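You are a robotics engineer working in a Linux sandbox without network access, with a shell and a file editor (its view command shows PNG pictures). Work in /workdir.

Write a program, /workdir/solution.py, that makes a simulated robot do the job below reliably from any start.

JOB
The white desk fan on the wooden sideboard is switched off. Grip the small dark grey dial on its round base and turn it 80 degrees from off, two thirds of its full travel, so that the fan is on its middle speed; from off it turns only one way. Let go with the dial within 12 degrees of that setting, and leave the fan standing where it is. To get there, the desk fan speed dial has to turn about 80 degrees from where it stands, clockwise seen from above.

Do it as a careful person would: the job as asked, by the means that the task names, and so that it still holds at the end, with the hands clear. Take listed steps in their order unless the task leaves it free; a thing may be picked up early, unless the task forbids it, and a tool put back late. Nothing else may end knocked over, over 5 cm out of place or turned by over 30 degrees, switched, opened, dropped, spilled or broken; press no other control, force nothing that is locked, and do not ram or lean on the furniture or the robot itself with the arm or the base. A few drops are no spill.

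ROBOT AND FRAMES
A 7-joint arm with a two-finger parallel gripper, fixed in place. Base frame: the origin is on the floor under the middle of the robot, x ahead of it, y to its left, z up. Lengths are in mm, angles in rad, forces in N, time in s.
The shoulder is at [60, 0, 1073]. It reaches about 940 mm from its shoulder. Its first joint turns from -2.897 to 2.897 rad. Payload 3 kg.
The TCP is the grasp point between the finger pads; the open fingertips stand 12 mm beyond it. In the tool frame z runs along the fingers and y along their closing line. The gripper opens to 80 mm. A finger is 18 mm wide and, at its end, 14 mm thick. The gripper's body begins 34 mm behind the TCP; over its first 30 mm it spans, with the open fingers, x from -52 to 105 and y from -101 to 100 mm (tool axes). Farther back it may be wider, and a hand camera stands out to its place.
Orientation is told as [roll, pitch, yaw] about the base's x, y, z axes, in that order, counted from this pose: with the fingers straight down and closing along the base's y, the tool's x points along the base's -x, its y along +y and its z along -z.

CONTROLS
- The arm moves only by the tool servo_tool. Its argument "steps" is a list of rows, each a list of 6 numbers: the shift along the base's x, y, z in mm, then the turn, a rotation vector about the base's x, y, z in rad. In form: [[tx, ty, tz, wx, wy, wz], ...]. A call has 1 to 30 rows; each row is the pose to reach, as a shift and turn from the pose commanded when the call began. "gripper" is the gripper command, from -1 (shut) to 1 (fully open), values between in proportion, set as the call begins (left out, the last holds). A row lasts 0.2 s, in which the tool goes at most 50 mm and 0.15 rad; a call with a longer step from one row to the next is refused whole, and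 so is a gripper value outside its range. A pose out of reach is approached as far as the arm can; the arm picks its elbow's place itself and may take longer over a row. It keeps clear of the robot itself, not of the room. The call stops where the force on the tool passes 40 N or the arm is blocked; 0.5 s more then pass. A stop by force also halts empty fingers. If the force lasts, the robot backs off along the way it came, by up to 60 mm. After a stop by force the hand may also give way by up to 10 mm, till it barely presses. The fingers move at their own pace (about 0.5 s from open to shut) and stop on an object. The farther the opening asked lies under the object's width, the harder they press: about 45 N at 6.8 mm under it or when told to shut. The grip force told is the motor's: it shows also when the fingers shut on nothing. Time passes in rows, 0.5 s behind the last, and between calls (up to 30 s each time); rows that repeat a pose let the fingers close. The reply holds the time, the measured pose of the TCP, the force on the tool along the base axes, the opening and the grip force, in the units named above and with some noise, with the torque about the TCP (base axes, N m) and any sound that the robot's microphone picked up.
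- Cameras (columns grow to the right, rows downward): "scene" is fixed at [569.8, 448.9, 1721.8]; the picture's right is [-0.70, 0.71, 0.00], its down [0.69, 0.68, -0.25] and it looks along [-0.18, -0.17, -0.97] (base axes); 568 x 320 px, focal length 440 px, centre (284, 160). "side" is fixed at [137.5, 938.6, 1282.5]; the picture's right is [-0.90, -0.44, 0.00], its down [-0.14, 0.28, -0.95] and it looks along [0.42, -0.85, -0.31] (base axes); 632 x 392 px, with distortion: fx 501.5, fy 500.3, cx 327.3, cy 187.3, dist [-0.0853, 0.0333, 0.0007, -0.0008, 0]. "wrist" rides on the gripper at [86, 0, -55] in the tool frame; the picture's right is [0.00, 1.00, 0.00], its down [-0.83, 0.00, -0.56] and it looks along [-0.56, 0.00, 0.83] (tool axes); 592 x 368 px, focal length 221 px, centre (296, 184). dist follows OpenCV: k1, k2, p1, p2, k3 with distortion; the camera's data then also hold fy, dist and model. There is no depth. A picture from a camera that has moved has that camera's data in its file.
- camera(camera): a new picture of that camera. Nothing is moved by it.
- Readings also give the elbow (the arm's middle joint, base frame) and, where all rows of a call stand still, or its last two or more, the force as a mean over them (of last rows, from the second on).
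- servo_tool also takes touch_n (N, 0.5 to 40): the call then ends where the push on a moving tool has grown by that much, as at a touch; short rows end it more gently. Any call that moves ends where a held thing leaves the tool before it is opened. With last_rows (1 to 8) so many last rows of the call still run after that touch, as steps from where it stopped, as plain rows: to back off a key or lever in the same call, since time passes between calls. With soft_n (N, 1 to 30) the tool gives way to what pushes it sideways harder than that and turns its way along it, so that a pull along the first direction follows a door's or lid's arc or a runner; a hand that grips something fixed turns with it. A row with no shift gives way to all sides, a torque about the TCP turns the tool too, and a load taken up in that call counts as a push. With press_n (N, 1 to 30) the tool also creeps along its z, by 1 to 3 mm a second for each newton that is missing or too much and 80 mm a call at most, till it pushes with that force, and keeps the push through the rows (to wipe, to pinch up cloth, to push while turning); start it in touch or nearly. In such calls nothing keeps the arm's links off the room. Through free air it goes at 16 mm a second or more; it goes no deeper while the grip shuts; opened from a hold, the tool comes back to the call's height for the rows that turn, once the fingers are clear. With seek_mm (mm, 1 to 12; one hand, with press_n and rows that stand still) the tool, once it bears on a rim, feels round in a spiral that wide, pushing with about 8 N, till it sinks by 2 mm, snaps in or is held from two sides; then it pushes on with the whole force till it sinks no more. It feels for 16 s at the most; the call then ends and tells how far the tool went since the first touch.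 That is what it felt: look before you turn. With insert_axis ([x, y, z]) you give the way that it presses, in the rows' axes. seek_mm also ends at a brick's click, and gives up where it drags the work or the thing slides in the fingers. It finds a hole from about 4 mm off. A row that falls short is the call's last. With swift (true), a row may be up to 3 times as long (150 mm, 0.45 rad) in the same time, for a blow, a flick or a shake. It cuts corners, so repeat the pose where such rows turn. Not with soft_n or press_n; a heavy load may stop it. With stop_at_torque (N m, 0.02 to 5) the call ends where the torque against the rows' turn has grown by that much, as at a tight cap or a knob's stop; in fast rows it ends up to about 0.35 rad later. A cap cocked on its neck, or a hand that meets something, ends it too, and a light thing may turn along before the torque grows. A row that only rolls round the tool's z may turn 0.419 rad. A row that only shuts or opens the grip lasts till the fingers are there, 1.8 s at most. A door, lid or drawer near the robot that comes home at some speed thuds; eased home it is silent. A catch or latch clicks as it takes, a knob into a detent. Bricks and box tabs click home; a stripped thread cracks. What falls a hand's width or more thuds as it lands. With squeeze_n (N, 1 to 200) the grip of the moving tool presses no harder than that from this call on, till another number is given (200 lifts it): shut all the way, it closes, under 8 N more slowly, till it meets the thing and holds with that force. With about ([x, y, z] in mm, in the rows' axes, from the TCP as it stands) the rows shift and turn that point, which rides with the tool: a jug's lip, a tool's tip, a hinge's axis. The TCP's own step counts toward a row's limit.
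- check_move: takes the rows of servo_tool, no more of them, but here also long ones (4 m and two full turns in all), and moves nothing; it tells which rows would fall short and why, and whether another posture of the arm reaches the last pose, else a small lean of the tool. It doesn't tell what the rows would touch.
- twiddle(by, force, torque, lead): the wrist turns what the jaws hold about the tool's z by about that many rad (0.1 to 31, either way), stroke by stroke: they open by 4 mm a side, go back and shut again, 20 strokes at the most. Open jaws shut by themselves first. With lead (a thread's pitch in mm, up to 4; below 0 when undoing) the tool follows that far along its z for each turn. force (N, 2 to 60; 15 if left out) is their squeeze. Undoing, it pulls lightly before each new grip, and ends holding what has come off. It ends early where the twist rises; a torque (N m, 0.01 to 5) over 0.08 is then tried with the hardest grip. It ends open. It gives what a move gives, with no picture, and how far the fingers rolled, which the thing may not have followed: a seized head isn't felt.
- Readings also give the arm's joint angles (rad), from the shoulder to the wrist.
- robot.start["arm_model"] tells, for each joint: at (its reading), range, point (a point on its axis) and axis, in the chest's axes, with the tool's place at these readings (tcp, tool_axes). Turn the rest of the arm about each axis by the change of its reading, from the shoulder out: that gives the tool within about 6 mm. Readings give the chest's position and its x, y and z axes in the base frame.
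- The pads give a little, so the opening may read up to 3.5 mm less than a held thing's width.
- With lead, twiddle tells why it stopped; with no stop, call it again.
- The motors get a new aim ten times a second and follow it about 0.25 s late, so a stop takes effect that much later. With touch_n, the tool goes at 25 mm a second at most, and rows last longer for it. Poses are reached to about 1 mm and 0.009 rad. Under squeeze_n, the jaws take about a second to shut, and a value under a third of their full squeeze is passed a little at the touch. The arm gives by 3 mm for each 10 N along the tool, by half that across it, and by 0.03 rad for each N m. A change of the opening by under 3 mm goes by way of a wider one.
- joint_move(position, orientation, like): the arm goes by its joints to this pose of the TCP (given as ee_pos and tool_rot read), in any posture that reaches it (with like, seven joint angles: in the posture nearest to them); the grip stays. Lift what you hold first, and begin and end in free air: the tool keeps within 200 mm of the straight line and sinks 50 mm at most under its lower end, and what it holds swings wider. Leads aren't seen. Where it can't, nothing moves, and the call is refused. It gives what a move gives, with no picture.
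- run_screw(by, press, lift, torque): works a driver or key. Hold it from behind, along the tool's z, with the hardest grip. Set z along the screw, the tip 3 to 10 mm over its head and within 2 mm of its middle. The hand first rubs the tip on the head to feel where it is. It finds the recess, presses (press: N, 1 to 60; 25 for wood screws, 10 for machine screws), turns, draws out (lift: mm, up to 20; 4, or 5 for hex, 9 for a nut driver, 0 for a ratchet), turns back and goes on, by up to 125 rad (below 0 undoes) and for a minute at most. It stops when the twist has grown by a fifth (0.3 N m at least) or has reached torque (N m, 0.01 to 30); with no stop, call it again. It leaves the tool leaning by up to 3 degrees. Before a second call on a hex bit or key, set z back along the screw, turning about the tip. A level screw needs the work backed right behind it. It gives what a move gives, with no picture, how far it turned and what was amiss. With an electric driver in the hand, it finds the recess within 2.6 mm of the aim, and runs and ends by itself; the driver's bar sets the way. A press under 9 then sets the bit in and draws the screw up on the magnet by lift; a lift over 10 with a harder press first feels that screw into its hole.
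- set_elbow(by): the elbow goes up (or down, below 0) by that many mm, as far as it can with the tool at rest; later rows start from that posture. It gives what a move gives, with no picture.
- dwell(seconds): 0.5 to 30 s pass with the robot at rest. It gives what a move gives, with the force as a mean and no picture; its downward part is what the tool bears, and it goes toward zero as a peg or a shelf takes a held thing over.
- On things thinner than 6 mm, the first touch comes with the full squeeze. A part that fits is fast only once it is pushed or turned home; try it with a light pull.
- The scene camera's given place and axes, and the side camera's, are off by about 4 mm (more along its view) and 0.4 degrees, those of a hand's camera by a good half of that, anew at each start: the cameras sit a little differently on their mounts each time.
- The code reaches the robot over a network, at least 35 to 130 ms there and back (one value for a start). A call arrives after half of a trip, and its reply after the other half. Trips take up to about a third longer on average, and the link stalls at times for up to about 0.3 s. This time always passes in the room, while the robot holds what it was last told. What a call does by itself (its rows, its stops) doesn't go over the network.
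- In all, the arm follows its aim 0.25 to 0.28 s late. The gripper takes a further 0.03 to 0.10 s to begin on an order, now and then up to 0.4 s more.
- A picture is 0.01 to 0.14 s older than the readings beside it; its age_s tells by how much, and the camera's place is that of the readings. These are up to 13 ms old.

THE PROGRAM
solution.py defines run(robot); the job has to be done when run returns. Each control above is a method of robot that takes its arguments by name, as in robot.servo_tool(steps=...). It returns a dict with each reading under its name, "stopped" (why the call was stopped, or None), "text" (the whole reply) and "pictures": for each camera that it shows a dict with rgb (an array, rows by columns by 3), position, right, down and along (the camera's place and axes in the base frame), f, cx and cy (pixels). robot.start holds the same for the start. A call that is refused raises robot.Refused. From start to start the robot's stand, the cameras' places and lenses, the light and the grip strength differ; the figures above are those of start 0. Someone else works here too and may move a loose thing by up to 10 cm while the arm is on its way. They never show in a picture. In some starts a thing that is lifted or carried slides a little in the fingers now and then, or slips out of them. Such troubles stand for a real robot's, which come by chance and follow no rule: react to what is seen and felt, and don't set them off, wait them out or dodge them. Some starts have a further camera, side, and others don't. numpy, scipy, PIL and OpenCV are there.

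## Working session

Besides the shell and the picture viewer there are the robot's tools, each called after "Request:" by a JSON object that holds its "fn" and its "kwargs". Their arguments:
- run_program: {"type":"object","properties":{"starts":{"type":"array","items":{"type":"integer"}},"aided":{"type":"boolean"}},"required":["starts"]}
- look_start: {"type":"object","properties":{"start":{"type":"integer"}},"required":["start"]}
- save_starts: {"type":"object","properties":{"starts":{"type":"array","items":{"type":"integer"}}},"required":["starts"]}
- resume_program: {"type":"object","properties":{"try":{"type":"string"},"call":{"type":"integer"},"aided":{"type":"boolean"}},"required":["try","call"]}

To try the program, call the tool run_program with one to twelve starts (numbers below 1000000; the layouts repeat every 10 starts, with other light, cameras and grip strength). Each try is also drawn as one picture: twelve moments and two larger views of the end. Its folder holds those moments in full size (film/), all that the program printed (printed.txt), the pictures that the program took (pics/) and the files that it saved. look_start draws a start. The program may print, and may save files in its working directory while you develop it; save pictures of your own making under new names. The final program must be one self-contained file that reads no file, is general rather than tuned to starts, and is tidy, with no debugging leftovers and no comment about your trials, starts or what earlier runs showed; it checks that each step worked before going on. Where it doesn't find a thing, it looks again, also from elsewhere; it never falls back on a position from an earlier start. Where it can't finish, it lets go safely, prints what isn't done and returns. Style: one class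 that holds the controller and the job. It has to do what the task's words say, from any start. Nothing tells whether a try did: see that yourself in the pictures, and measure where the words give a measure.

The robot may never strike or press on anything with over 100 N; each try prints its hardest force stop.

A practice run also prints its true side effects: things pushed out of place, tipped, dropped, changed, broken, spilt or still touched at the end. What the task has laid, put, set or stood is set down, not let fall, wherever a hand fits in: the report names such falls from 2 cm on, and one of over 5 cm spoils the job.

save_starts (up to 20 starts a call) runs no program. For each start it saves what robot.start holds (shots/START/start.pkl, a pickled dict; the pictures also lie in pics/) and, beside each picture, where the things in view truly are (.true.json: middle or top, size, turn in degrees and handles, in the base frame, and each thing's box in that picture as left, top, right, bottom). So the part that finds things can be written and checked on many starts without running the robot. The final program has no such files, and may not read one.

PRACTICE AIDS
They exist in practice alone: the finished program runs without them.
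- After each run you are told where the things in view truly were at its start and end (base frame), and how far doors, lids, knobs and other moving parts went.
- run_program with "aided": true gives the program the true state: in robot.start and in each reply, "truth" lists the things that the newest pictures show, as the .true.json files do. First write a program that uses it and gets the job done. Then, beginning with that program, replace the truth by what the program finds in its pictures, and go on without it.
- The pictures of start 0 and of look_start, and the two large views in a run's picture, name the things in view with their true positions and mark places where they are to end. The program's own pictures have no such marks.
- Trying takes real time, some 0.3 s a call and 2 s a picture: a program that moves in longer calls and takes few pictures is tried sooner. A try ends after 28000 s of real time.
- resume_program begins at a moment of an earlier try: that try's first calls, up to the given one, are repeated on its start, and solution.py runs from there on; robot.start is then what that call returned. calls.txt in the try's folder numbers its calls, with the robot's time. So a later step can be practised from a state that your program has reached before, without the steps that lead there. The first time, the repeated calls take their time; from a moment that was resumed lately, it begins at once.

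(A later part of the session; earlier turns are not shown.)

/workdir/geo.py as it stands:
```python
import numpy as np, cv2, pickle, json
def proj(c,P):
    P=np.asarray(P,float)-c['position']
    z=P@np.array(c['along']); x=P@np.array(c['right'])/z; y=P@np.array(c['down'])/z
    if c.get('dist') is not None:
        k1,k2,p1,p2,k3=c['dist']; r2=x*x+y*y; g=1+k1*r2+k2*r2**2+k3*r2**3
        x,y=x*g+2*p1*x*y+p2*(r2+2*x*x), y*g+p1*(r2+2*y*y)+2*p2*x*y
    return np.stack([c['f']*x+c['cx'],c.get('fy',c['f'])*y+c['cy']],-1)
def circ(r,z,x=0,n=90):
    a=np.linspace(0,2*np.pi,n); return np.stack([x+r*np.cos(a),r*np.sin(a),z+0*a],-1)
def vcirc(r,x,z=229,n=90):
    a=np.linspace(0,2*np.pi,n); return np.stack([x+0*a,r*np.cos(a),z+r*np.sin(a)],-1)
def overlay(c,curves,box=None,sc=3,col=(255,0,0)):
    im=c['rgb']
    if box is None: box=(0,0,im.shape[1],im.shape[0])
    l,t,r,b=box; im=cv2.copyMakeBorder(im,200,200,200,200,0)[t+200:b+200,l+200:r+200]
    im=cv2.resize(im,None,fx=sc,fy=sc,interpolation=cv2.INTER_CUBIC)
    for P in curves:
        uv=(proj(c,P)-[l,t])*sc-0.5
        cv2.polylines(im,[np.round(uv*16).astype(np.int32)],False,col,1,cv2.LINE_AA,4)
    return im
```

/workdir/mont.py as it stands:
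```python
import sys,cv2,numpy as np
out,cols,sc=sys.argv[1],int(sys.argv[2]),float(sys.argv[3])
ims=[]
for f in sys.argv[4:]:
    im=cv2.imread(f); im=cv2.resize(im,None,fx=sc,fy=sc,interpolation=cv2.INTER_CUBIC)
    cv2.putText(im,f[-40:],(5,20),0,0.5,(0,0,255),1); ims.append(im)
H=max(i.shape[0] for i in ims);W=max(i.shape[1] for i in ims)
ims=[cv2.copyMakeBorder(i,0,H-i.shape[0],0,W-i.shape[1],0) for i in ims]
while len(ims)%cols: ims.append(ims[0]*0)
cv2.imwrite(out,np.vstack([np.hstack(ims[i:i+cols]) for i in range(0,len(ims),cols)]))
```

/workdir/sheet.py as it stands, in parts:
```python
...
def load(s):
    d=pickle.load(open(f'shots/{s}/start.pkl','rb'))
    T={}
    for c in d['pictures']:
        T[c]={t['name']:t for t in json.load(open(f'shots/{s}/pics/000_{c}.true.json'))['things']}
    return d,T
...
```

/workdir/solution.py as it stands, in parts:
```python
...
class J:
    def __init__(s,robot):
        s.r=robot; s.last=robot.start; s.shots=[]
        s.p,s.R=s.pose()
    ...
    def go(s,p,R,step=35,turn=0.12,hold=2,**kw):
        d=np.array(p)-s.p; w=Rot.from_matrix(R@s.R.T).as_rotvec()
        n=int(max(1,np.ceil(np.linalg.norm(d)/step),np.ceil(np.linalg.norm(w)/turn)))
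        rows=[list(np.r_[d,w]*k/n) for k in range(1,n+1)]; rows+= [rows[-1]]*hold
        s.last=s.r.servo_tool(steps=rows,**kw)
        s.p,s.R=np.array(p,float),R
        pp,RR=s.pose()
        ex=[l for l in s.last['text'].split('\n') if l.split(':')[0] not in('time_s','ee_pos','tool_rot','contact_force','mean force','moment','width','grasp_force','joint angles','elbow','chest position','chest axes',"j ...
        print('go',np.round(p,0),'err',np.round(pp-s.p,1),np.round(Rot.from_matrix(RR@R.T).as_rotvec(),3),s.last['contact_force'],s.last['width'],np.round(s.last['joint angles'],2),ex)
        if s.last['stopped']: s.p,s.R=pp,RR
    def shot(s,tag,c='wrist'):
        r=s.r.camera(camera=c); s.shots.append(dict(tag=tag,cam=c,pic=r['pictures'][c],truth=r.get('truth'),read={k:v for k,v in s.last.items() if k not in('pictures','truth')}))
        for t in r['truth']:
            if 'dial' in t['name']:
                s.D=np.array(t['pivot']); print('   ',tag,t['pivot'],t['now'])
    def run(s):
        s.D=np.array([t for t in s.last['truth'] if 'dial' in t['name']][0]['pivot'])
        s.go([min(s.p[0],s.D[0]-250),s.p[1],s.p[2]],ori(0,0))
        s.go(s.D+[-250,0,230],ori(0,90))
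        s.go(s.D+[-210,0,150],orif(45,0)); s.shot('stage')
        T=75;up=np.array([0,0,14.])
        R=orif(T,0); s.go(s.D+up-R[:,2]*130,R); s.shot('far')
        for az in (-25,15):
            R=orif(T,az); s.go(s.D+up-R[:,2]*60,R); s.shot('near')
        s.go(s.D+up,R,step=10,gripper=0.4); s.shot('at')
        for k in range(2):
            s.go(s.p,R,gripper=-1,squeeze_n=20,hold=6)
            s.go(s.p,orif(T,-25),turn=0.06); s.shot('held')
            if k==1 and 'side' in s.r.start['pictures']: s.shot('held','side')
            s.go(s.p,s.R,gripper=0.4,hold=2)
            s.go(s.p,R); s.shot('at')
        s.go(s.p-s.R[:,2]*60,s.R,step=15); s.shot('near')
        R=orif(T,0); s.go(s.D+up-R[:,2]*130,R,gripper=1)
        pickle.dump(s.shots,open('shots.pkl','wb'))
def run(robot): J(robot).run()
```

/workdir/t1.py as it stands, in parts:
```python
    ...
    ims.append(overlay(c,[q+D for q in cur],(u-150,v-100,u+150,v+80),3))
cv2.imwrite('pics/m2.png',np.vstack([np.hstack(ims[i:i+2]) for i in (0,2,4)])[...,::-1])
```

Request:
{"fn": "run_program", "kwargs": {"starts": [5,12,13], "aided": true}}

```text
start 5: the program ran to its end; ended at 43 s after 28 calls; force stops 0; side effects: none; picture: runs/003_start5/film.png
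truly, at the start (base frame, mm): desk fan speed dial middle [513.0, 320.0, 867.0], turned to 0.0 degrees (shut 0.0, open 120.0); desk fan vanes middle [541.0, 320.0, 1085.0], turned to 0.0 degrees (shut 0.0, open 180.0)
truly, at the end (base frame, mm): desk fan speed dial middle [513.0, 320.0, 867.0], turned to 79.8 degrees (shut 0.0, open 120.0); desk fan middle [583.0, 320.0, 1019.0], turned -90.0 degrees; desk fan vanes middle [541.0, 320.0, 1085.0], turned to 26826.8 degrees (shut 0.0, open 180.0)
truly, parts that move: desk fan speed dial turns from 0 (shut) to 120 (open) degrees: 0 at the start, 0 to 79.8 on the way, 79.8 at the end; desk fan vanes turns from 0 (shut) to 180 (open) degrees: 0 at the start, 0 to 26826.8 on the way, 26826.8 at the end; left sideboard door turns from 0 (shut) to 108 (open) degrees: 0 at the start, 0 to 0 on the way, 0 at the end
8 0.1 0.7] [ 0.002  0.001 -0.002] [0.5, 0.4, -0.2] 79.9 [ 1.38 -0.57 -0.34  2.55 -0.2   1.14 -0.4 ] []
go [ 303.  320. 1006.] err [-0.5  0.  -0.7] [-0.001 -0.001 -0.001] [-0.3, -0.5, -0.2] 79.9 [ 1.4  -0.45 -0.29  2.79 -1.26  0.87 -1.1 ] []
    stage [513.0, 320.0, 856.0] 0.0
go [387. 320. 904.] err [-0.2  0.3  0.8] [ 0.    -0.     0.006] [-0.6, -0.9, -0.5] 79.9 [ 1.32  0.14 -0.22  2.67 -1.93  1.14 -0.31] []
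    far [513.0, 320.0, 856.0] 0.0
go [460. 344. 886.] err [-0.7 -0.7  1.2] [-0.002  0.001  0.004] [-0.1, -0.1, -0.3] 79.9 [ 1.29  0.43 -0.25  2.28 -1.48  1.21 -0.47] []
    near [513.0, 320.0, 856.0] 0.0
go [457. 305. 886.] err [-0.4  0.  -1.2] [ 0.001 -0.002 -0.001] [0.3, -0.1, 0.2] 79.9 [ 1.2   0.22 -0.37  2.64 -2.5   1.02 -0.11] []
    near [513.0, 320.0, 856.0] 0.0
go [513. 320. 870.] err [0.2 0.5 0.3] [ 0.001 -0.002  0.001] [1.3, -0.4, 0.0] 56.0 [ 1.13  0.37 -0.37  2.46 -2.57  0.96 -0.07] []
    at [513.0, 320.0, 856.0] 0.0
go [513. 320. 870.] err [0.2 0.1 0.4] [ 0.001 -0.003 -0.003] [0.4, -0.4, -0.6] 31.0 [ 1.13  0.37 -0.37  2.46 -2.57  0.96 -0.07] []
go [513. 320. 870.] err [ 0.1 -0.1  0.5] [-0.002  0.005  0.004] [0.4, 1.1, 0.7] 31.0 [ 1.2   0.5  -0.29  2.23 -1.58  1.12 -0.44] []
    held [513.0, 320.0, 856.0] 39.4
go [513. 320. 870.] err [ 0.  -0.1  0. ] [-0.003  0.004 -0.003] [-0.3, -0.2, 0.4] 55.7 [ 1.2   0.5  -0.29  2.23 -1.57  1.13 -0.45] []
go [513. 320. 870.] err [-0.3  0.  -0.2] [ 0.001 -0.002 -0.   ] [-0.4, -0.7, 0.0] 55.7 [ 1.17  0.38 -0.41  2.46 -2.57  0.95 -0.06] []
    at [513.0, 320.0, 856.0] 39.6
go [513. 320. 870.] err [-0.4  0.1 -0.1] [ 0.001 -0.002 -0.   ] [0.1, -0.1, 0.2] 30.8 [ 1.17  0.38 -0.41  2.46 -2.57  0.95 -0.06] []
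go [513. 320. 870.] err [-0.4  0.2 -0.1] [-0.003  0.004  0.   ] [-1.5, -0.4, 0.9] 30.8 [ 1.21  0.5  -0.3   2.23 -1.57  1.12 -0.44] ['heard: click']
    held [513.0, 320.0, 856.0] 79.8
    held [513.0, 320.0, 856.0] 79.8
go [513. 320. 870.] err [-0.4  0.2 -0.1] [-0.003  0.004  0.   ] [0.9, 0.5, 0.8] 55.7 [ 1.21  0.5  -0.3   2.23 -1.57  1.12 -0.44] []
go [513. 320. 870.] err [-0.6 -0.1 -0.6] [ 0.004 -0.001 -0.002] [0.3, 0.3, -0.9] 55.7 [ 1.18  0.38 -0.41  2.46 -2.57  0.95 -0.05] []
    at [513.0, 320.0, 856.0] 79.8
go [457. 305. 886.] err [0.4 0.  0.3] [ 0.003 -0.    -0.002] [0.3, -0.1, -0.7] 55.7 [ 1.22  0.22 -0.39  2.63 -2.5   1.01 -0.11] []
    near [513.0, 320.0, 856.0] 79.8
go [387. 320. 904.] err [ 0.5 -1.2 -0.4] [ 0.003  0.002 -0.003] [0.3, 0.3, -0.3] 79.6 [ 1.35  0.14 -0.25  2.67 -1.93  1.14 -0.3 ] []

start 12: the program ran to its end; ended at 41 s after 28 calls; force stops 0; side effects: none; picture: runs/003_start12/film.png
truly, at the start (base frame, mm): desk fan speed dial middle [513.0, 320.0, 867.0], turned to 0.0 degrees (shut 0.0, open 120.0); wicker basket middle [618.0, -100.0, 885.0], turned -86.0 degrees; desk fan vanes middle [541.0, 320.0, 1085.0], turned to 0.0 degrees (shut 0.0, open 180.0)
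truly, at the end (base frame, mm): desk fan speed dial middle [513.0, 320.0, 867.0], turned to 79.8 degrees (shut 0.0, open 120.0); desk fan middle [583.0, 320.0, 1019.0], turned -90.0 degrees; desk fan vanes middle [541.0, 320.0, 1085.0], turned to 25208.5 degrees (shut 0.0, open 180.0)
truly, parts that move: desk fan speed dial turns from 0 (shut) to 120 (open) degrees: 0 at the start, 0 to 79.8 on the way, 79.8 at the end; desk fan vanes turns from 0 (shut) to 180 (open) degrees: 0 at the start, 0 to 25208.5 on the way, 25208.5 at the end
r [0.  0.6 0.4] [-0.003  0.001  0.002] [-0.5, 0.4, -0.1] 79.8 [ 0.71 -0.55  0.27  2.55  0.15  1.13 -0.7 ] []
go [ 303.  320. 1006.] err [-1.1  0.4  0.7] [-0.001 -0.002  0.   ] [-0.1, 0.4, -0.2] 79.8 [ 0.62 -0.5   0.47  2.83 -0.96  0.57 -1.28] []
    stage [513.0, 320.0, 856.0] 0.0
go [387. 320. 904.] err [-0.3  1.6  0.5] [ 0.004 -0.002  0.003] [0.5, -0.2, 0.1] 79.8 [ 0.3   0.2   0.79  2.68 -1.99  1.29 -0.36] []
    far [513.0, 320.0, 856.0] 0.0
go [460. 344. 886.] err [ 0.4 -0.1  0.7] [ 0.002  0.003 -0.001] [-0.2, 0.5, 0.5] 79.8 [ 0.38  0.54  0.69  2.28 -1.71  1.58 -0.47] []
    near [513.0, 320.0, 856.0] 0.0
go [457. 305. 886.] err [-0.6  0.8 -0.1] [-0.003 -0.001  0.   ] [0.1, 0.8, -0.5] 79.8 [ 0.2   0.24  0.59  2.66 -2.55  1.14 -0.28] []
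    near [513.0, 320.0, 856.0] 0.0
go [513. 320. 870.] err [-0.5  0.3 -0.1] [-0.003 -0.001  0.002] [0.2, -0.2, 0.3] 55.9 [ 0.19  0.39  0.52  2.49 -2.64  1.11 -0.33] []
    at [513.0, 320.0, 856.0] 0.0
go [513. 320. 870.] err [-0.4  0.1  0. ] [-0.003 -0.001  0.   ] [0.4, -0.5, 0.5] 30.9 [ 0.19  0.39  0.52  2.49 -2.64  1.11 -0.33] []
go [513. 320. 870.] err [-0.5  0.3  0. ] [-0.003  0.004  0.003] [-2.4, -0.5, -0.4] 30.9 [ 0.32  0.58  0.63  2.24 -1.83  1.51 -0.49] []
    held [513.0, 320.0, 856.0] 39.6
go [513. 320. 870.] err [0.7 0.7 0.9] [-0.003  0.004 -0.003] [0.8, 1.0, -0.2] 56.1 [ 0.32  0.58  0.63  2.24 -1.82  1.52 -0.49] []
go [513. 320. 870.] err [0.3 0.  0.9] [ 0.    -0.003 -0.   ] [1.3, -0.2, -0.4] 56.1 [ 0.16  0.39  0.55  2.49 -2.65  1.12 -0.33] []
    at [513.0, 320.0, 856.0] 39.9
go [513. 320. 870.] err [0.3 0.2 0.9] [ 0.    -0.003 -0.   ] [0.0, 0.4, 0.4] 30.6 [ 0.16  0.39  0.55  2.49 -2.65  1.12 -0.33] []
go [513. 320. 870.] err [ 0.2 -0.1  0.8] [-0.001  0.     0.001] [2.2, 1.3, 3.7] 30.6 [ 0.32  0.58  0.62  2.24 -1.83  1.51 -0.48] ['heard: click']
    held [513.0, 320.0, 856.0] 79.7
    held [513.0, 320.0, 856.0] 79.7
go [513. 320. 870.] err [ 0.1 -0.4 -0.1] [-0.001  0.     0.001] [-0.2, 0.4, 0.7] 55.4 [ 0.32  0.58  0.62  2.24 -1.83  1.52 -0.48] []
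go [513. 320. 870.] err [-0.1 -0.2  0.1] [ 0.001  0.    -0.   ] [0.1, -0.2, 0.5] 55.4 [ 0.16  0.39  0.55  2.49 -2.65  1.12 -0.33] []
    at [513.0, 320.0, 856.0] 79.8
go [457. 305. 886.] err [ 0.2 -0.2 -0.1] [ 0.001  0.    -0.001] [-1.2, 0.6, 0.6] 55.4 [ 0.18  0.24  0.6   2.66 -2.56  1.14 -0.28] []
    near [513.0, 320.0, 856.0] 79.8
go [387. 320. 904.] err [-0.1 -1.5 -1.2] [ 0.003  0.002 -0.001] [-0.2, 0.5, -0.6] 79.6 [ 0.33  0.19  0.76  2.68 -1.99  1.28 -0.35] []

start 13: the program ran to its end; ended at 44 s after 28 calls; force stops 0; side effects: none; picture: runs/003_start13/film.png
truly, at the start (base frame, mm): desk fan speed dial middle [563.0, 420.0, 867.0], turned to 0.0 degrees (shut 0.0, open 120.0); desk fan vanes middle [591.0, 420.0, 1085.0], turned to 0.0 degrees (shut 0.0, open 180.0); desk fan middle [633.0, 420.0, 1019.0], turned -90.0 degrees
truly, at the end (base frame, mm): desk fan speed dial middle [563.0, 420.0, 867.0], turned to 79.4 degrees (shut 0.0, open 120.0); desk fan middle [633.0, 420.0, 1019.0], turned -90.0 degrees; desk fan vanes middle [591.0, 420.0, 1085.0], turned to 27079.7 degrees (shut 0.0, open 180.0)
truly, parts that move: desk fan speed dial turns from 0 (shut) to 120 (open) degrees: 0 at the start, 0 to 79.4 on the way, 79.4 at the end; desk fan vanes turns from 0 (shut) to 180 (open) degrees: 0 at the start, 0 to 27079.7 on the way, 27079.7 at the end; left sideboard door turns from 0 (shut) to 108 (open) degrees: 0 at the start, 0 to 0 on the way, 0 at the end
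0. 1086.] err [ 0.1  0.3 -1.2] [-0.002 -0.002  0.   ] [0.5, -0.3, -0.5] 80.0 [ 1.   -0.18  0.03  2.24  0.    1.08 -0.55] []
go [ 353.  420. 1006.] err [ 0.2 -0.9  0.1] [ 0.001 -0.002 -0.   ] [-0.2, -0.2, 0.2] 80.0 [ 0.97 -0.09  0.13  2.46 -1.17  0.74 -1.15] []
    stage [563.0, 420.0, 856.0] 0.0
go [437. 420. 904.] err [-0.5 -0.9 -0.2] [-0.001 -0.    -0.001] [0.1, 0.4, -0.1] 80.0 [ 1.06  0.35  0.03  2.34 -1.89  1.14 -0.45] []
    far [563.0, 420.0, 856.0] 0.0
go [510. 444. 886.] err [-1.4 -0.3 -0.3] [-0.002 -0.003 -0.002] [0.5, -0.5, 0.5] 80.0 [ 1.03  0.65  0.04  1.89 -1.49  1.34 -0.62] []
    near [563.0, 420.0, 856.0] 0.0
go [507. 405. 886.] err [-0.1  0.5  0.4] [ 0. -0. -0.] [0.3, 0.3, -0.5] 80.0 [ 0.94  0.4  -0.07  2.3  -2.4   0.94 -0.28] []
    near [563.0, 420.0, 856.0] 0.0
go [563. 420. 870.] err [-0.8 -0.1  0. ] [-0. -0. -0.] [-0.7, -0.1, -0.3] 56.3 [ 0.89  0.53 -0.09  2.12 -2.45  0.88 -0.28] []
    at [563.0, 420.0, 856.0] 0.0
go [563. 420. 870.] err [-0.7 -0.2 -0.2] [ 0. -0. -0.] [0.7, -0.1, 0.2] 30.8 [ 0.89  0.53 -0.09  2.12 -2.45  0.88 -0.28] []
go [563. 420. 870.] err [-0.8  0.1 -0.1] [-0.003  0.006  0.002] [-0.6, 3.1, 0.0] 30.8 [ 0.98  0.69 -0.03  1.85 -1.55  1.24 -0.63] []
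    held [563.0, 420.0, 856.0] 39.5
go [563. 420. 870.] err [-0.4 -0.1  0.4] [-0.003 -0.004  0.001] [-0.3, -0.4, -1.1] 55.9 [ 0.98  0.7  -0.03  1.85 -1.56  1.25 -0.62] []
go [563. 420. 870.] err [-1.  -0.1  0.7] [-0.     0.002 -0.003] [-0.2, -0.7, 0.1] 55.9 [ 0.92  0.53 -0.12  2.12 -2.44  0.87 -0.27] []
    at [563.0, 420.0, 856.0] 39.5
go [563. 420. 870.] err [-1.  -0.1  0.6] [-0.001  0.002 -0.005] [-0.5, 0.3, 0.1] 30.9 [ 0.92  0.53 -0.12  2.12 -2.44  0.87 -0.28] []
go [563. 420. 870.] err [-1.1  0.5  0.8] [-0.002  0.003  0.001] [-1.1, 2.4, 0.1] 30.9 [ 0.98  0.69 -0.03  1.85 -1.55  1.24 -0.63] ['heard: click']
    held [563.0, 420.0, 856.0] 79.4
    held [563.0, 420.0, 856.0] 79.4
go [563. 420. 870.] err [-1.   0.2  0.9] [-0.002  0.003  0.001] [0.2, 0.2, 1.3] 55.8 [ 0.98  0.69 -0.03  1.85 -1.55  1.24 -0.63] []
go [563. 420. 870.] err [-0.2 -0.1  0.7] [-0.001 -0.    -0.001] [0.2, -0.7, 0.5] 55.8 [ 0.92  0.53 -0.12  2.11 -2.44  0.87 -0.28] []
    at [563.0, 420.0, 856.0] 79.4
go [507. 405. 886.] err [-0.7 -0.3 -0. ] [-0.002 -0.    -0.003] [-0.5, -1.0, 0.8] 55.8 [ 0.96  0.4  -0.09  2.3  -2.39  0.94 -0.28] []
    near [563.0, 420.0, 856.0] 79.4
go [437. 420. 904.] err [ 0.2 -0.5 -0.3] [-0.001  0.002  0.006] [0.2, -0.7, 0.2] 79.7 [ 1.08  0.35  0.01  2.34 -1.9   1.13 -0.45] []
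```

View /workdir/runs/003_start5/film.png

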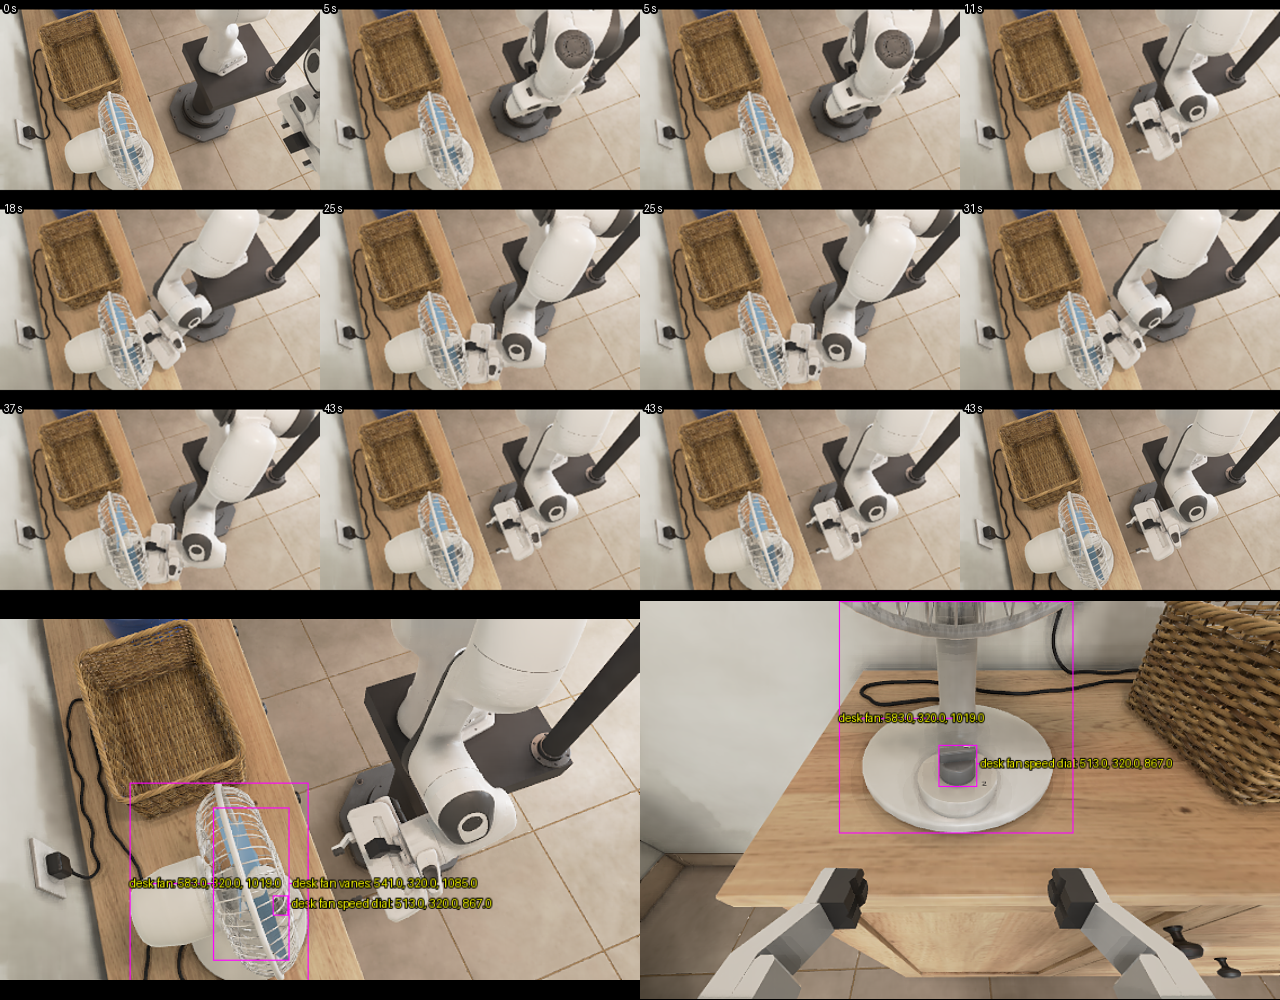

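```bash
cd /workdir; python3 mont.py pics/m1.png 3 1 $(ls runs/003_start5/pics/*.png | tail -n +4)
```

```text
(no output)
```

View /workdir/pics/m1.png

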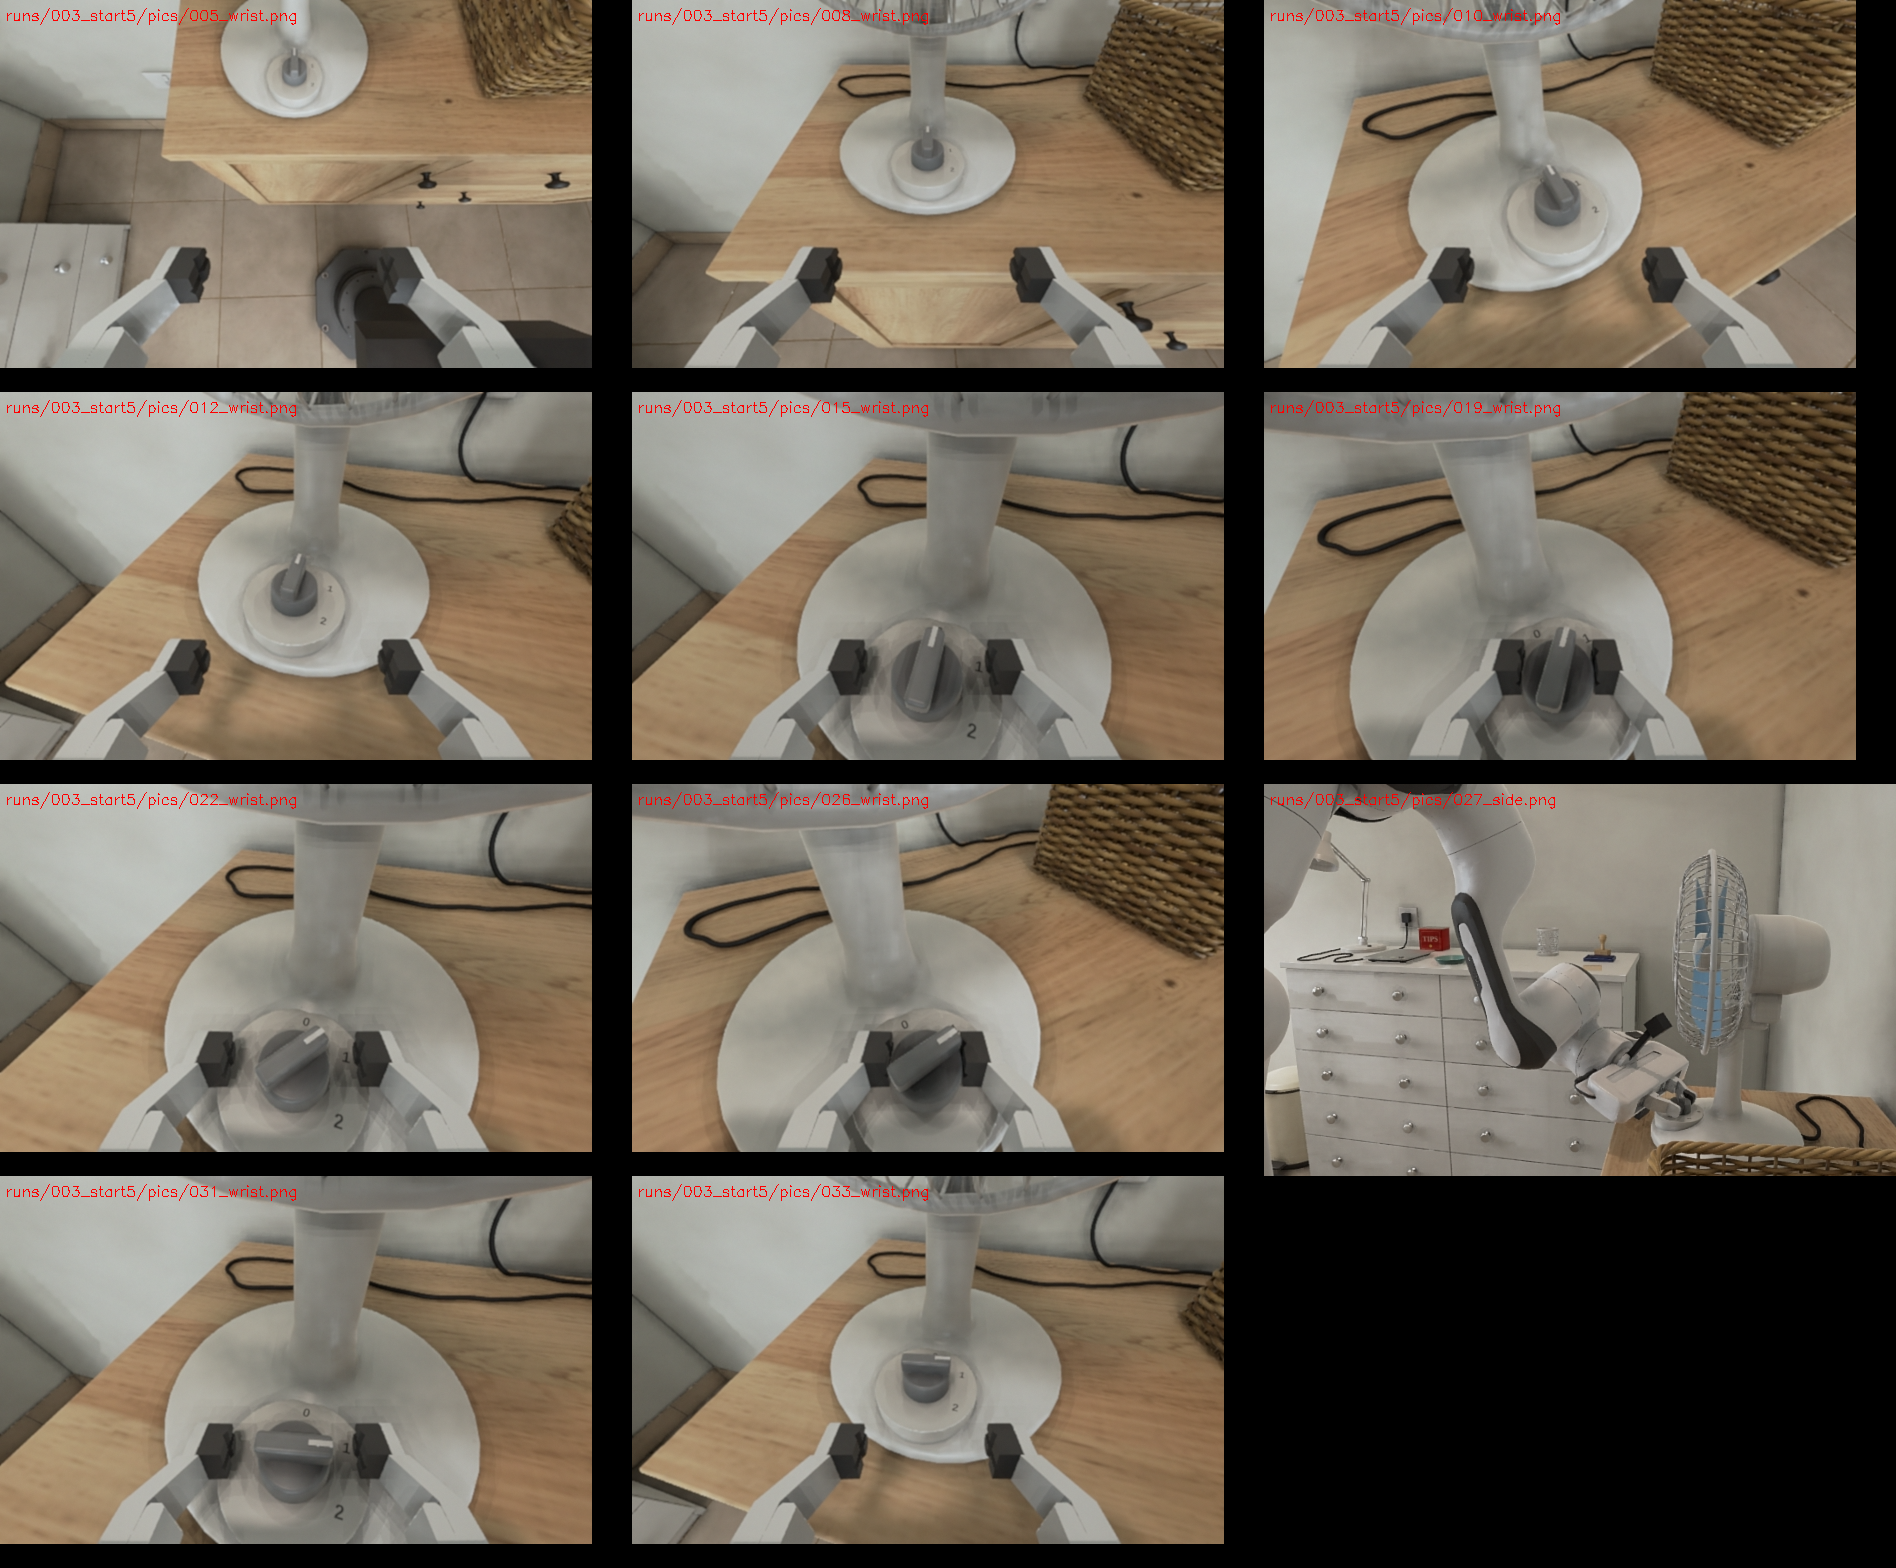

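```bash
cd /workdir; sed -i "s/s.go(s.D+\[-210,0,150\],orif(45,0))/s.go(s.D+[-190,0,130],orif(62,0))/; s/        print('go',/        if ex not in ([],['heard: click']): print('go',/; /if k==1 and 'side'/d; s/ s.shot('held')$//; s/print('   ',tag,t\['pivot'\],t\['now'\])/s.log.append((tag,t['pivot'][:2],t['now']))/; s/s.shots=\[\]/s.shots=[]; s.log=[]/; s/        pickle.dump(s.shots/        s.shots.insert(0,dict(tag='start',start=s.r.start))\n        pickle.dump(s.shots/" solution.py; tail -25 solution.py
```

```text
    def shot(s,tag,c='wrist'):
        r=s.r.camera(camera=c); s.shots.append(dict(tag=tag,cam=c,pic=r['pictures'][c],truth=r.get('truth'),read={k:v for k,v in s.last.items() if k not in('pictures','truth')}))
        for t in r['truth']:
            if 'dial' in t['name']:
                s.D=np.array(t['pivot']); s.log.append((tag,t['pivot'][:2],t['now']))
    def run(s):
        s.D=np.array([t for t in s.last['truth'] if 'dial' in t['name']][0]['pivot'])
        s.go([min(s.p[0],s.D[0]-250),s.p[1],s.p[2]],ori(0,0))
        s.go(s.D+[-250,0,230],ori(0,90))
        s.go(s.D+[-190,0,130],orif(62,0)); s.shot('stage')
        T=75;up=np.array([0,0,14.])
        R=orif(T,0); s.go(s.D+up-R[:,2]*130,R); s.shot('far')
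        for az in (-25,15):
            R=orif(T,az); s.go(s.D+up-R[:,2]*60,R); s.shot('near')
        s.go(s.D+up,R,step=10,gripper=0.4); s.shot('at')
        for k in range(2):
            s.go(s.p,R,gripper=-1,squeeze_n=20,hold=6)
            s.go(s.p,orif(T,-25),turn=0.06);
            s.go(s.p,s.R,gripper=0.4,hold=2)
            s.go(s.p,R); s.shot('at')
        s.go(s.p-s.R[:,2]*60,s.R,step=15); s.shot('near')
        R=orif(T,0); s.go(s.D+up-R[:,2]*130,R,gripper=1)
        s.shots.insert(0,dict(tag='start',start=s.r.start))
        pickle.dump(s.shots,open('shots.pkl','wb'))
def run(robot): J(robot).run()
```

Request:
{"fn": "run_program", "kwargs": {"starts": [20,21,22,23,24,25,26,27,28,29,4,8], "aided": true}}

```text
start 20: the program ran to its end; ended at 41 s after 25 calls; force stops 0; side effects: none; picture: runs/004_start20/film.png
truly, at the start (base frame, mm): desk fan speed dial middle [563.0, 420.0, 867.0], turned to 0.0 degrees (shut 0.0, open 120.0)
truly, at the end (base frame, mm): desk fan speed dial middle [563.0, 420.0, 867.0], turned to 79.4 degrees (shut 0.0, open 120.0); desk fan middle [633.0, 420.0, 1019.0], turned -90.0 degrees; desk fan vanes middle [591.0, 420.0, 1085.0], turned to 24576.4 degrees (shut 0.0, open 180.0)
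truly, parts that move: desk fan speed dial turns from 0 (shut) to 120 (open) degrees: 0 at the start, 0 to 79.4 on the way, 79.4 at the end; desk fan vanes turns from 0 (shut) to 180 (open) degrees: 0 at the start, 0 to 24576.4 on the way, 24576.4 at the end; left sideboard door turns from 0 (shut) to 108 (open) degrees: 0 at the start, 0 to 0 on the way, 0 at the end

start 21: the program ran to its end; ended at 42 s after 25 calls; force stops 0; side effects: none; picture: runs/004_start21/film.png
truly, at the start (base frame, mm): desk fan speed dial middle [513.0, 370.0, 867.0], turned to 0.0 degrees (shut 0.0, open 120.0); desk fan vanes middle [541.0, 370.0, 1085.0], turned to 0.0 degrees (shut 0.0, open 180.0); desk fan middle [583.0, 370.0, 1019.0], turned -90.0 degrees
truly, at the end (base frame, mm): desk fan speed dial middle [513.0, 370.0, 867.0], turned to 79.8 degrees (shut 0.0, open 120.0); desk fan middle [583.0, 370.0, 1019.0], turned -90.0 degrees; desk fan vanes middle [541.0, 370.0, 1085.0], turned to 30620.0 degrees (shut 0.0, open 180.0)
truly, parts that move: desk fan speed dial turns from 0 (shut) to 120 (open) degrees: 0 at the start, 0 to 79.8 on the way, 79.8 at the end; desk fan vanes turns from 0 (shut) to 180 (open) degrees: 0 at the start, 0 to 30620 on the way, 30620 at the end; left sideboard door turns from 0 (shut) to 108 (open) degrees: 0 at the start, 0 to 0 on the way, 0 at the end

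start 22: the program ran to its end; ended at 41 s after 25 calls; force stops 0; side effects: none; picture: runs/004_start22/film.png
truly, at the start (base frame, mm): desk fan speed dial middle [513.0, 320.0, 867.0], turned to 0.0 degrees (shut 0.0, open 120.0); desk fan vanes middle [541.0, 320.0, 1085.0], turned to 0.0 degrees (shut 0.0, open 180.0)
truly, at the end (base frame, mm): desk fan speed dial middle [513.0, 320.0, 867.0], turned to 79.7 degrees (shut 0.0, open 120.0); desk fan middle [583.0, 320.0, 1019.0], turned -90.0 degrees; desk fan vanes middle [541.0, 320.0, 1085.0], turned to 24753.4 degrees (shut 0.0, open 180.0)
truly, parts that move: desk fan speed dial turns from 0 (shut) to 120 (open) degrees: 0 at the start, 0 to 79.7 on the way, 79.7 at the end; desk fan vanes turns from 0 (shut) to 180 (open) degrees: 0 at the start, 0 to 24753.4 on the way, 24753.4 at the end; left sideboard door turns from 0 (shut) to 108 (open) degrees: 0 at the start, 0 to 0 on the way, 0 at the end

start 23: the program ran to its end; ended at 42 s after 25 calls; force stops 0; side effects: none; picture: runs/004_start23/film.png
truly, at the start (base frame, mm): desk fan speed dial middle [563.0, 420.0, 867.0], turned to 0.0 degrees (shut 0.0, open 120.0); desk fan vanes middle [591.0, 420.0, 1085.0], turned to 0.0 degrees (shut 0.0, open 180.0)
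truly, at the end (base frame, mm): desk fan speed dial middle [563.0, 420.0, 867.0], turned to 79.8 degrees (shut 0.0, open 120.0); desk fan middle [633.0, 420.0, 1019.0], turned -90.0 degrees; desk fan vanes middle [591.0, 420.0, 1085.0], turned to 26751.0 degrees (shut 0.0, open 180.0)
truly, parts that move: desk fan speed dial turns from 0 (shut) to 120 (open) degrees: 0 at the start, 0 to 79.9 on the way, 79.8 at the end; desk fan vanes turns from 0 (shut) to 180 (open) degrees: 0 at the start, 0 to 26751 on the way, 26751 at the end; left sideboard door turns from 0 (shut) to 108 (open) degrees: 0 at the start, 0 to 0 on the way, 0 at the end

start 24: the program ran to its end; ended at 43 s after 25 calls; force stops 0; side effects: none; picture: runs/004_start24/film.png
truly, at the start (base frame, mm): desk fan speed dial middle [513.0, 370.0, 867.0], turned to 0.0 degrees (shut 0.0, open 120.0); desk fan vanes middle [541.0, 370.0, 1085.0], turned to 0.0 degrees (shut 0.0, open 180.0); desk fan middle [583.0, 370.0, 1019.0], turned -90.0 degrees
truly, at the end (base frame, mm): desk fan speed dial middle [513.0, 370.0, 867.0], turned to 79.8 degrees (shut 0.0, open 120.0); desk fan middle [583.0, 370.0, 1019.0], turned -90.0 degrees; desk fan vanes middle [541.0, 370.0, 1085.0], turned to 26220.0 degrees (shut 0.0, open 180.0)
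truly, parts that move: desk fan speed dial turns from 0 (shut) to 120 (open) degrees: 0 at the start, 0 to 79.9 on the way, 79.8 at the end; desk fan vanes turns from 0 (shut) to 180 (open) degrees: 0 at the start, 0 to 26220 on the way, 26220 at the end; left sideboard door turns from 0 (shut) to 108 (open) degrees: 0 at the start, 0 to 0 on the way, 0 at the end

start 25: the program ran to its end; ended at 43 s after 25 calls; force stops 0; side effects: none; picture: runs/004_start25/film.png
truly, at the start (base frame, mm): desk fan speed dial middle [513.0, 320.0, 867.0], turned to 0.0 degrees (shut 0.0, open 120.0); desk fan vanes middle [541.0, 320.0, 1085.0], turned to 0.0 degrees (shut 0.0, open 180.0); desk fan middle [583.0, 320.0, 1019.0], turned -90.0 degrees
truly, at the end (base frame, mm): desk fan speed dial middle [513.0, 320.0, 867.0], turned to 80.1 degrees (shut 0.0, open 120.0); desk fan middle [583.0, 320.0, 1019.0], turned -90.0 degrees; desk fan vanes middle [541.0, 320.0, 1085.0], turned to 25410.8 degrees (shut 0.0, open 180.0)
truly, parts that move: desk fan speed dial turns from 0 (shut) to 120 (open) degrees: 0 at the start, 0 to 80.1 on the way, 80.1 at the end; desk fan vanes turns from 0 (shut) to 180 (open) degrees: 0 at the start, 0 to 25410.8 on the way, 25410.8 at the end

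start 26: the program ran to its end; ended at 41 s after 25 calls; force stops 0; side effects: none; picture: runs/004_start26/film.png
truly, at the start (base frame, mm): desk fan speed dial middle [563.0, 420.0, 867.0], turned to 0.0 degrees (shut 0.0, open 120.0); desk fan vanes middle [591.0, 420.0, 1085.0], turned to 0.0 degrees (shut 0.0, open 180.0); desk fan middle [633.0, 420.0, 1019.0], turned -90.0 degrees
truly, at the end (base frame, mm): desk fan speed dial middle [563.0, 420.0, 867.0], turned to 80.0 degrees (shut 0.0, open 120.0); desk fan middle [633.0, 420.0, 1019.0], turned -90.0 degrees; desk fan vanes middle [591.0, 420.0, 1085.0], turned to 25233.8 degrees (shut 0.0, open 180.0)
truly, parts that move: desk fan speed dial turns from 0 (shut) to 120 (open) degrees: 0 at the start, 0 to 80 on the way, 80 at the end; desk fan vanes turns from 0 (shut) to 180 (open) degrees: 0 at the start, 0 to 25233.8 on the way, 25233.8 at the end; left sideboard door turns from 0 (shut) to 108 (open) degrees: 0 at the start, 0 to 0 on the way, 0 at the end

start 27: the program ran to its end; ended at 41 s after 25 calls; force stops 0; side effects: none; picture: runs/004_start27/film.png
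truly, at the start (base frame, mm): desk fan speed dial middle [513.0, 370.0, 867.0], turned to 0.0 degrees (shut 0.0, open 120.0); desk fan vanes middle [541.0, 370.0, 1085.0], turned to 0.0 degrees (shut 0.0, open 180.0)
truly, at the end (base frame, mm): desk fan speed dial middle [513.0, 370.0, 867.0], turned to 79.9 degrees (shut 0.0, open 120.0); desk fan middle [583.0, 370.0, 1019.0], turned -90.0 degrees; desk fan vanes middle [541.0, 370.0, 1085.0], turned to 24804.0 degrees (shut 0.0, open 180.0)
truly, parts that move: desk fan speed dial turns from 0 (shut) to 120 (open) degrees: 0 at the start, 0 to 79.9 on the way, 79.9 at the end; desk fan vanes turns from 0 (shut) to 180 (open) degrees: 0 at the start, 0 to 24804 on the way, 24804 at the end; left sideboard door turns from 0 (shut) to 108 (open) degrees: 0 at the start, 0 to 0 on the way, 0 at the end

start 28: the program ran to its end; ended at 41 s after 25 calls; force stops 0; side effects: none; picture: runs/004_start28/film.png
truly, at the start (base frame, mm): desk fan speed dial middle [513.0, 320.0, 867.0], turned to 0.0 degrees (shut 0.0, open 120.0); desk fan vanes middle [541.0, 320.0, 1085.0], turned to 0.0 degrees (shut 0.0, open 180.0); desk fan middle [583.0, 320.0, 1019.0], turned -90.0 degrees; desk fan plug middle [838.0, 160.0, 960.0], turned -90.0 degrees
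truly, at the end (base frame, mm): desk fan speed dial middle [513.0, 320.0, 867.0], turned to 80.0 degrees (shut 0.0, open 120.0); desk fan middle [583.0, 320.0, 1019.0], turned -90.0 degrees; desk fan vanes middle [541.0, 320.0, 1085.0], turned to 25006.2 degrees (shut 0.0, open 180.0)
truly, parts that move: desk fan speed dial turns from 0 (shut) to 120 (open) degrees: 0 at the start, 0 to 80 on the way, 80 at the end; desk fan vanes turns from 0 (shut) to 180 (open) degrees: 0 at the start, 0 to 25006.2 on the way, 25006.2 at the end; left sideboard door turns from 0 (shut) to 108 (open) degrees: 0 at the start, 0 to 0 on the way, 0 at the end

start 29: the program ran to its end; ended at 41 s after 25 calls; force stops 0; side effects: none; picture: runs/004_start29/film.png
truly, at the start (base frame, mm): desk fan speed dial middle [513.0, 370.0, 867.0], turned to 0.0 degrees (shut 0.0, open 120.0); desk fan vanes middle [541.0, 370.0, 1085.0], turned to 0.0 degrees (shut 0.0, open 180.0); desk fan middle [583.0, 370.0, 1019.0], turned -90.0 degrees
truly, at the end (base frame, mm): desk fan speed dial middle [513.0, 370.0, 867.0], turned to 79.9 degrees (shut 0.0, open 120.0); desk fan middle [583.0, 370.0, 1019.0], turned -90.0 degrees; desk fan vanes middle [541.0, 370.0, 1085.0], turned to 44495.4 degrees (shut 0.0, open 180.0)
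truly, parts that move: desk fan speed dial turns from 0 (shut) to 120 (open) degrees: 0 at the start, 0 to 80 on the way, 79.9 at the end; desk fan vanes turns from 0 (shut) to 180 (open) degrees: 0 at the start, 0 to 44495.4 on the way, 44495.4 at the end; left sideboard door turns from 0 (shut) to 108 (open) degrees: 0 at the start, 0 to 0 on the way, 0 at the end

start 4: the program ran to its end; ended at 43 s after 25 calls; force stops 0; side effects: none; picture: runs/004_start4/film.png
truly, at the start (base frame, mm): desk fan speed dial middle [513.0, 370.0, 867.0], turned to 0.0 degrees (shut 0.0, open 120.0); desk fan vanes middle [541.0, 370.0, 1085.0], turned to 0.0 degrees (shut 0.0, open 180.0); desk fan middle [583.0, 370.0, 1019.0], turned -90.0 degrees
truly, at the end (base frame, mm): desk fan speed dial middle [513.0, 370.0, 867.0], turned to 79.5 degrees (shut 0.0, open 120.0); desk fan middle [583.0, 370.0, 1019.0], turned -90.0 degrees; desk fan vanes middle [541.0, 370.0, 1085.0], turned to 25815.4 degrees (shut 0.0, open 180.0)
truly, parts that move: desk fan speed dial turns from 0 (shut) to 120 (open) degrees: 0 at the start, 0 to 79.5 on the way, 79.5 at the end; desk fan vanes turns from 0 (shut) to 180 (open) degrees: 0 at the start, 0 to 25815.4 on the way, 25815.4 at the end; left sideboard door turns from 0 (shut) to 108 (open) degrees: 0 at the start, 0 to 0 on the way, 0 at the end

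start 8: the program ran to its end; ended at 42 s after 25 calls; force stops 0; side effects: none; picture: runs/004_start8/film.png
truly, at the start (base frame, mm): desk fan speed dial middle [513.0, 320.0, 867.0], turned to 0.0 degrees (shut 0.0, open 120.0); desk fan vanes middle [541.0, 320.0, 1085.0], turned to 0.0 degrees (shut 0.0, open 180.0); wicker basket middle [618.0, -100.0, 885.0], turned -86.0 degrees; desk fan middle [583.0, 320.0, 1019.0], turned -90.0 degrees
truly, at the end (base frame, mm): desk fan speed dial middle [513.0, 320.0, 867.0], turned to 80.0 degrees (shut 0.0, open 120.0); desk fan middle [583.0, 320.0, 1019.0], turned -90.0 degrees; desk fan vanes middle [541.0, 320.0, 1085.0], turned to 25385.5 degrees (shut 0.0, open 180.0)
truly, parts that move: desk fan speed dial turns from 0 (shut) to 120 (open) degrees: 0 at the start, 0 to 80 on the way, 80 at the end; desk fan vanes turns from 0 (shut) to 180 (open) degrees: 0 at the start, 0 to 25385.5 on the way, 25385.5 at the end; left sideboard door turns from 0 (shut) to 108 (open) degrees: 0 at the start, 0 to 0 on the way, 0 at the end
```

```bash
cd /workdir; cat > data.py <<'E'
import pickle,glob,numpy as np
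def runs(pat='runs/00[3-9]_*/shots.pkl'):
    out={}
    for f in sorted(glob.glob(pat)):
        S=[s for s in pickle.load(open(f,'rb')) if s.get('cam')=='wrist']
        for s in S:
            t=[t for t in s['truth'] if 'dial' in t['name']]
            s['D']=np.array(t[0]['pivot']) if t else None; s['now']=t[0]['now'] if t else None
        out[f.split('/')[1]]=S
    return out
E
cat > t5.py <<'E'
from geo import *; from data import *
rows=[]
for n,S in runs('runs/004_*/shots.pkl').items():
    t=[]
    for s in S:
        u,v=proj(s['pic'],s['D']+[0,0,12]).astype(int); 
        h={'stage':40,'far':45,'near':55,'at':75}[s['tag']]
        t.append(cv2.resize(overlay(s['pic'],[],(u-h,v-h,u+h,v+h),1),(230,230),interpolation=cv2.INTER_CUBIC))
    r=np.hstack(t); cv2.putText(r,n[4:],(3,15),0,.5,(255,0,0)); rows.append(r)
cv2.imwrite('pics/m1.png',np.vstack(rows[:6])[...,::-1]);cv2.imwrite('pics/m2.png',np.vstack(rows[6:])[...,::-1])
E
python3 t5.py
```

```text
(no output)
```

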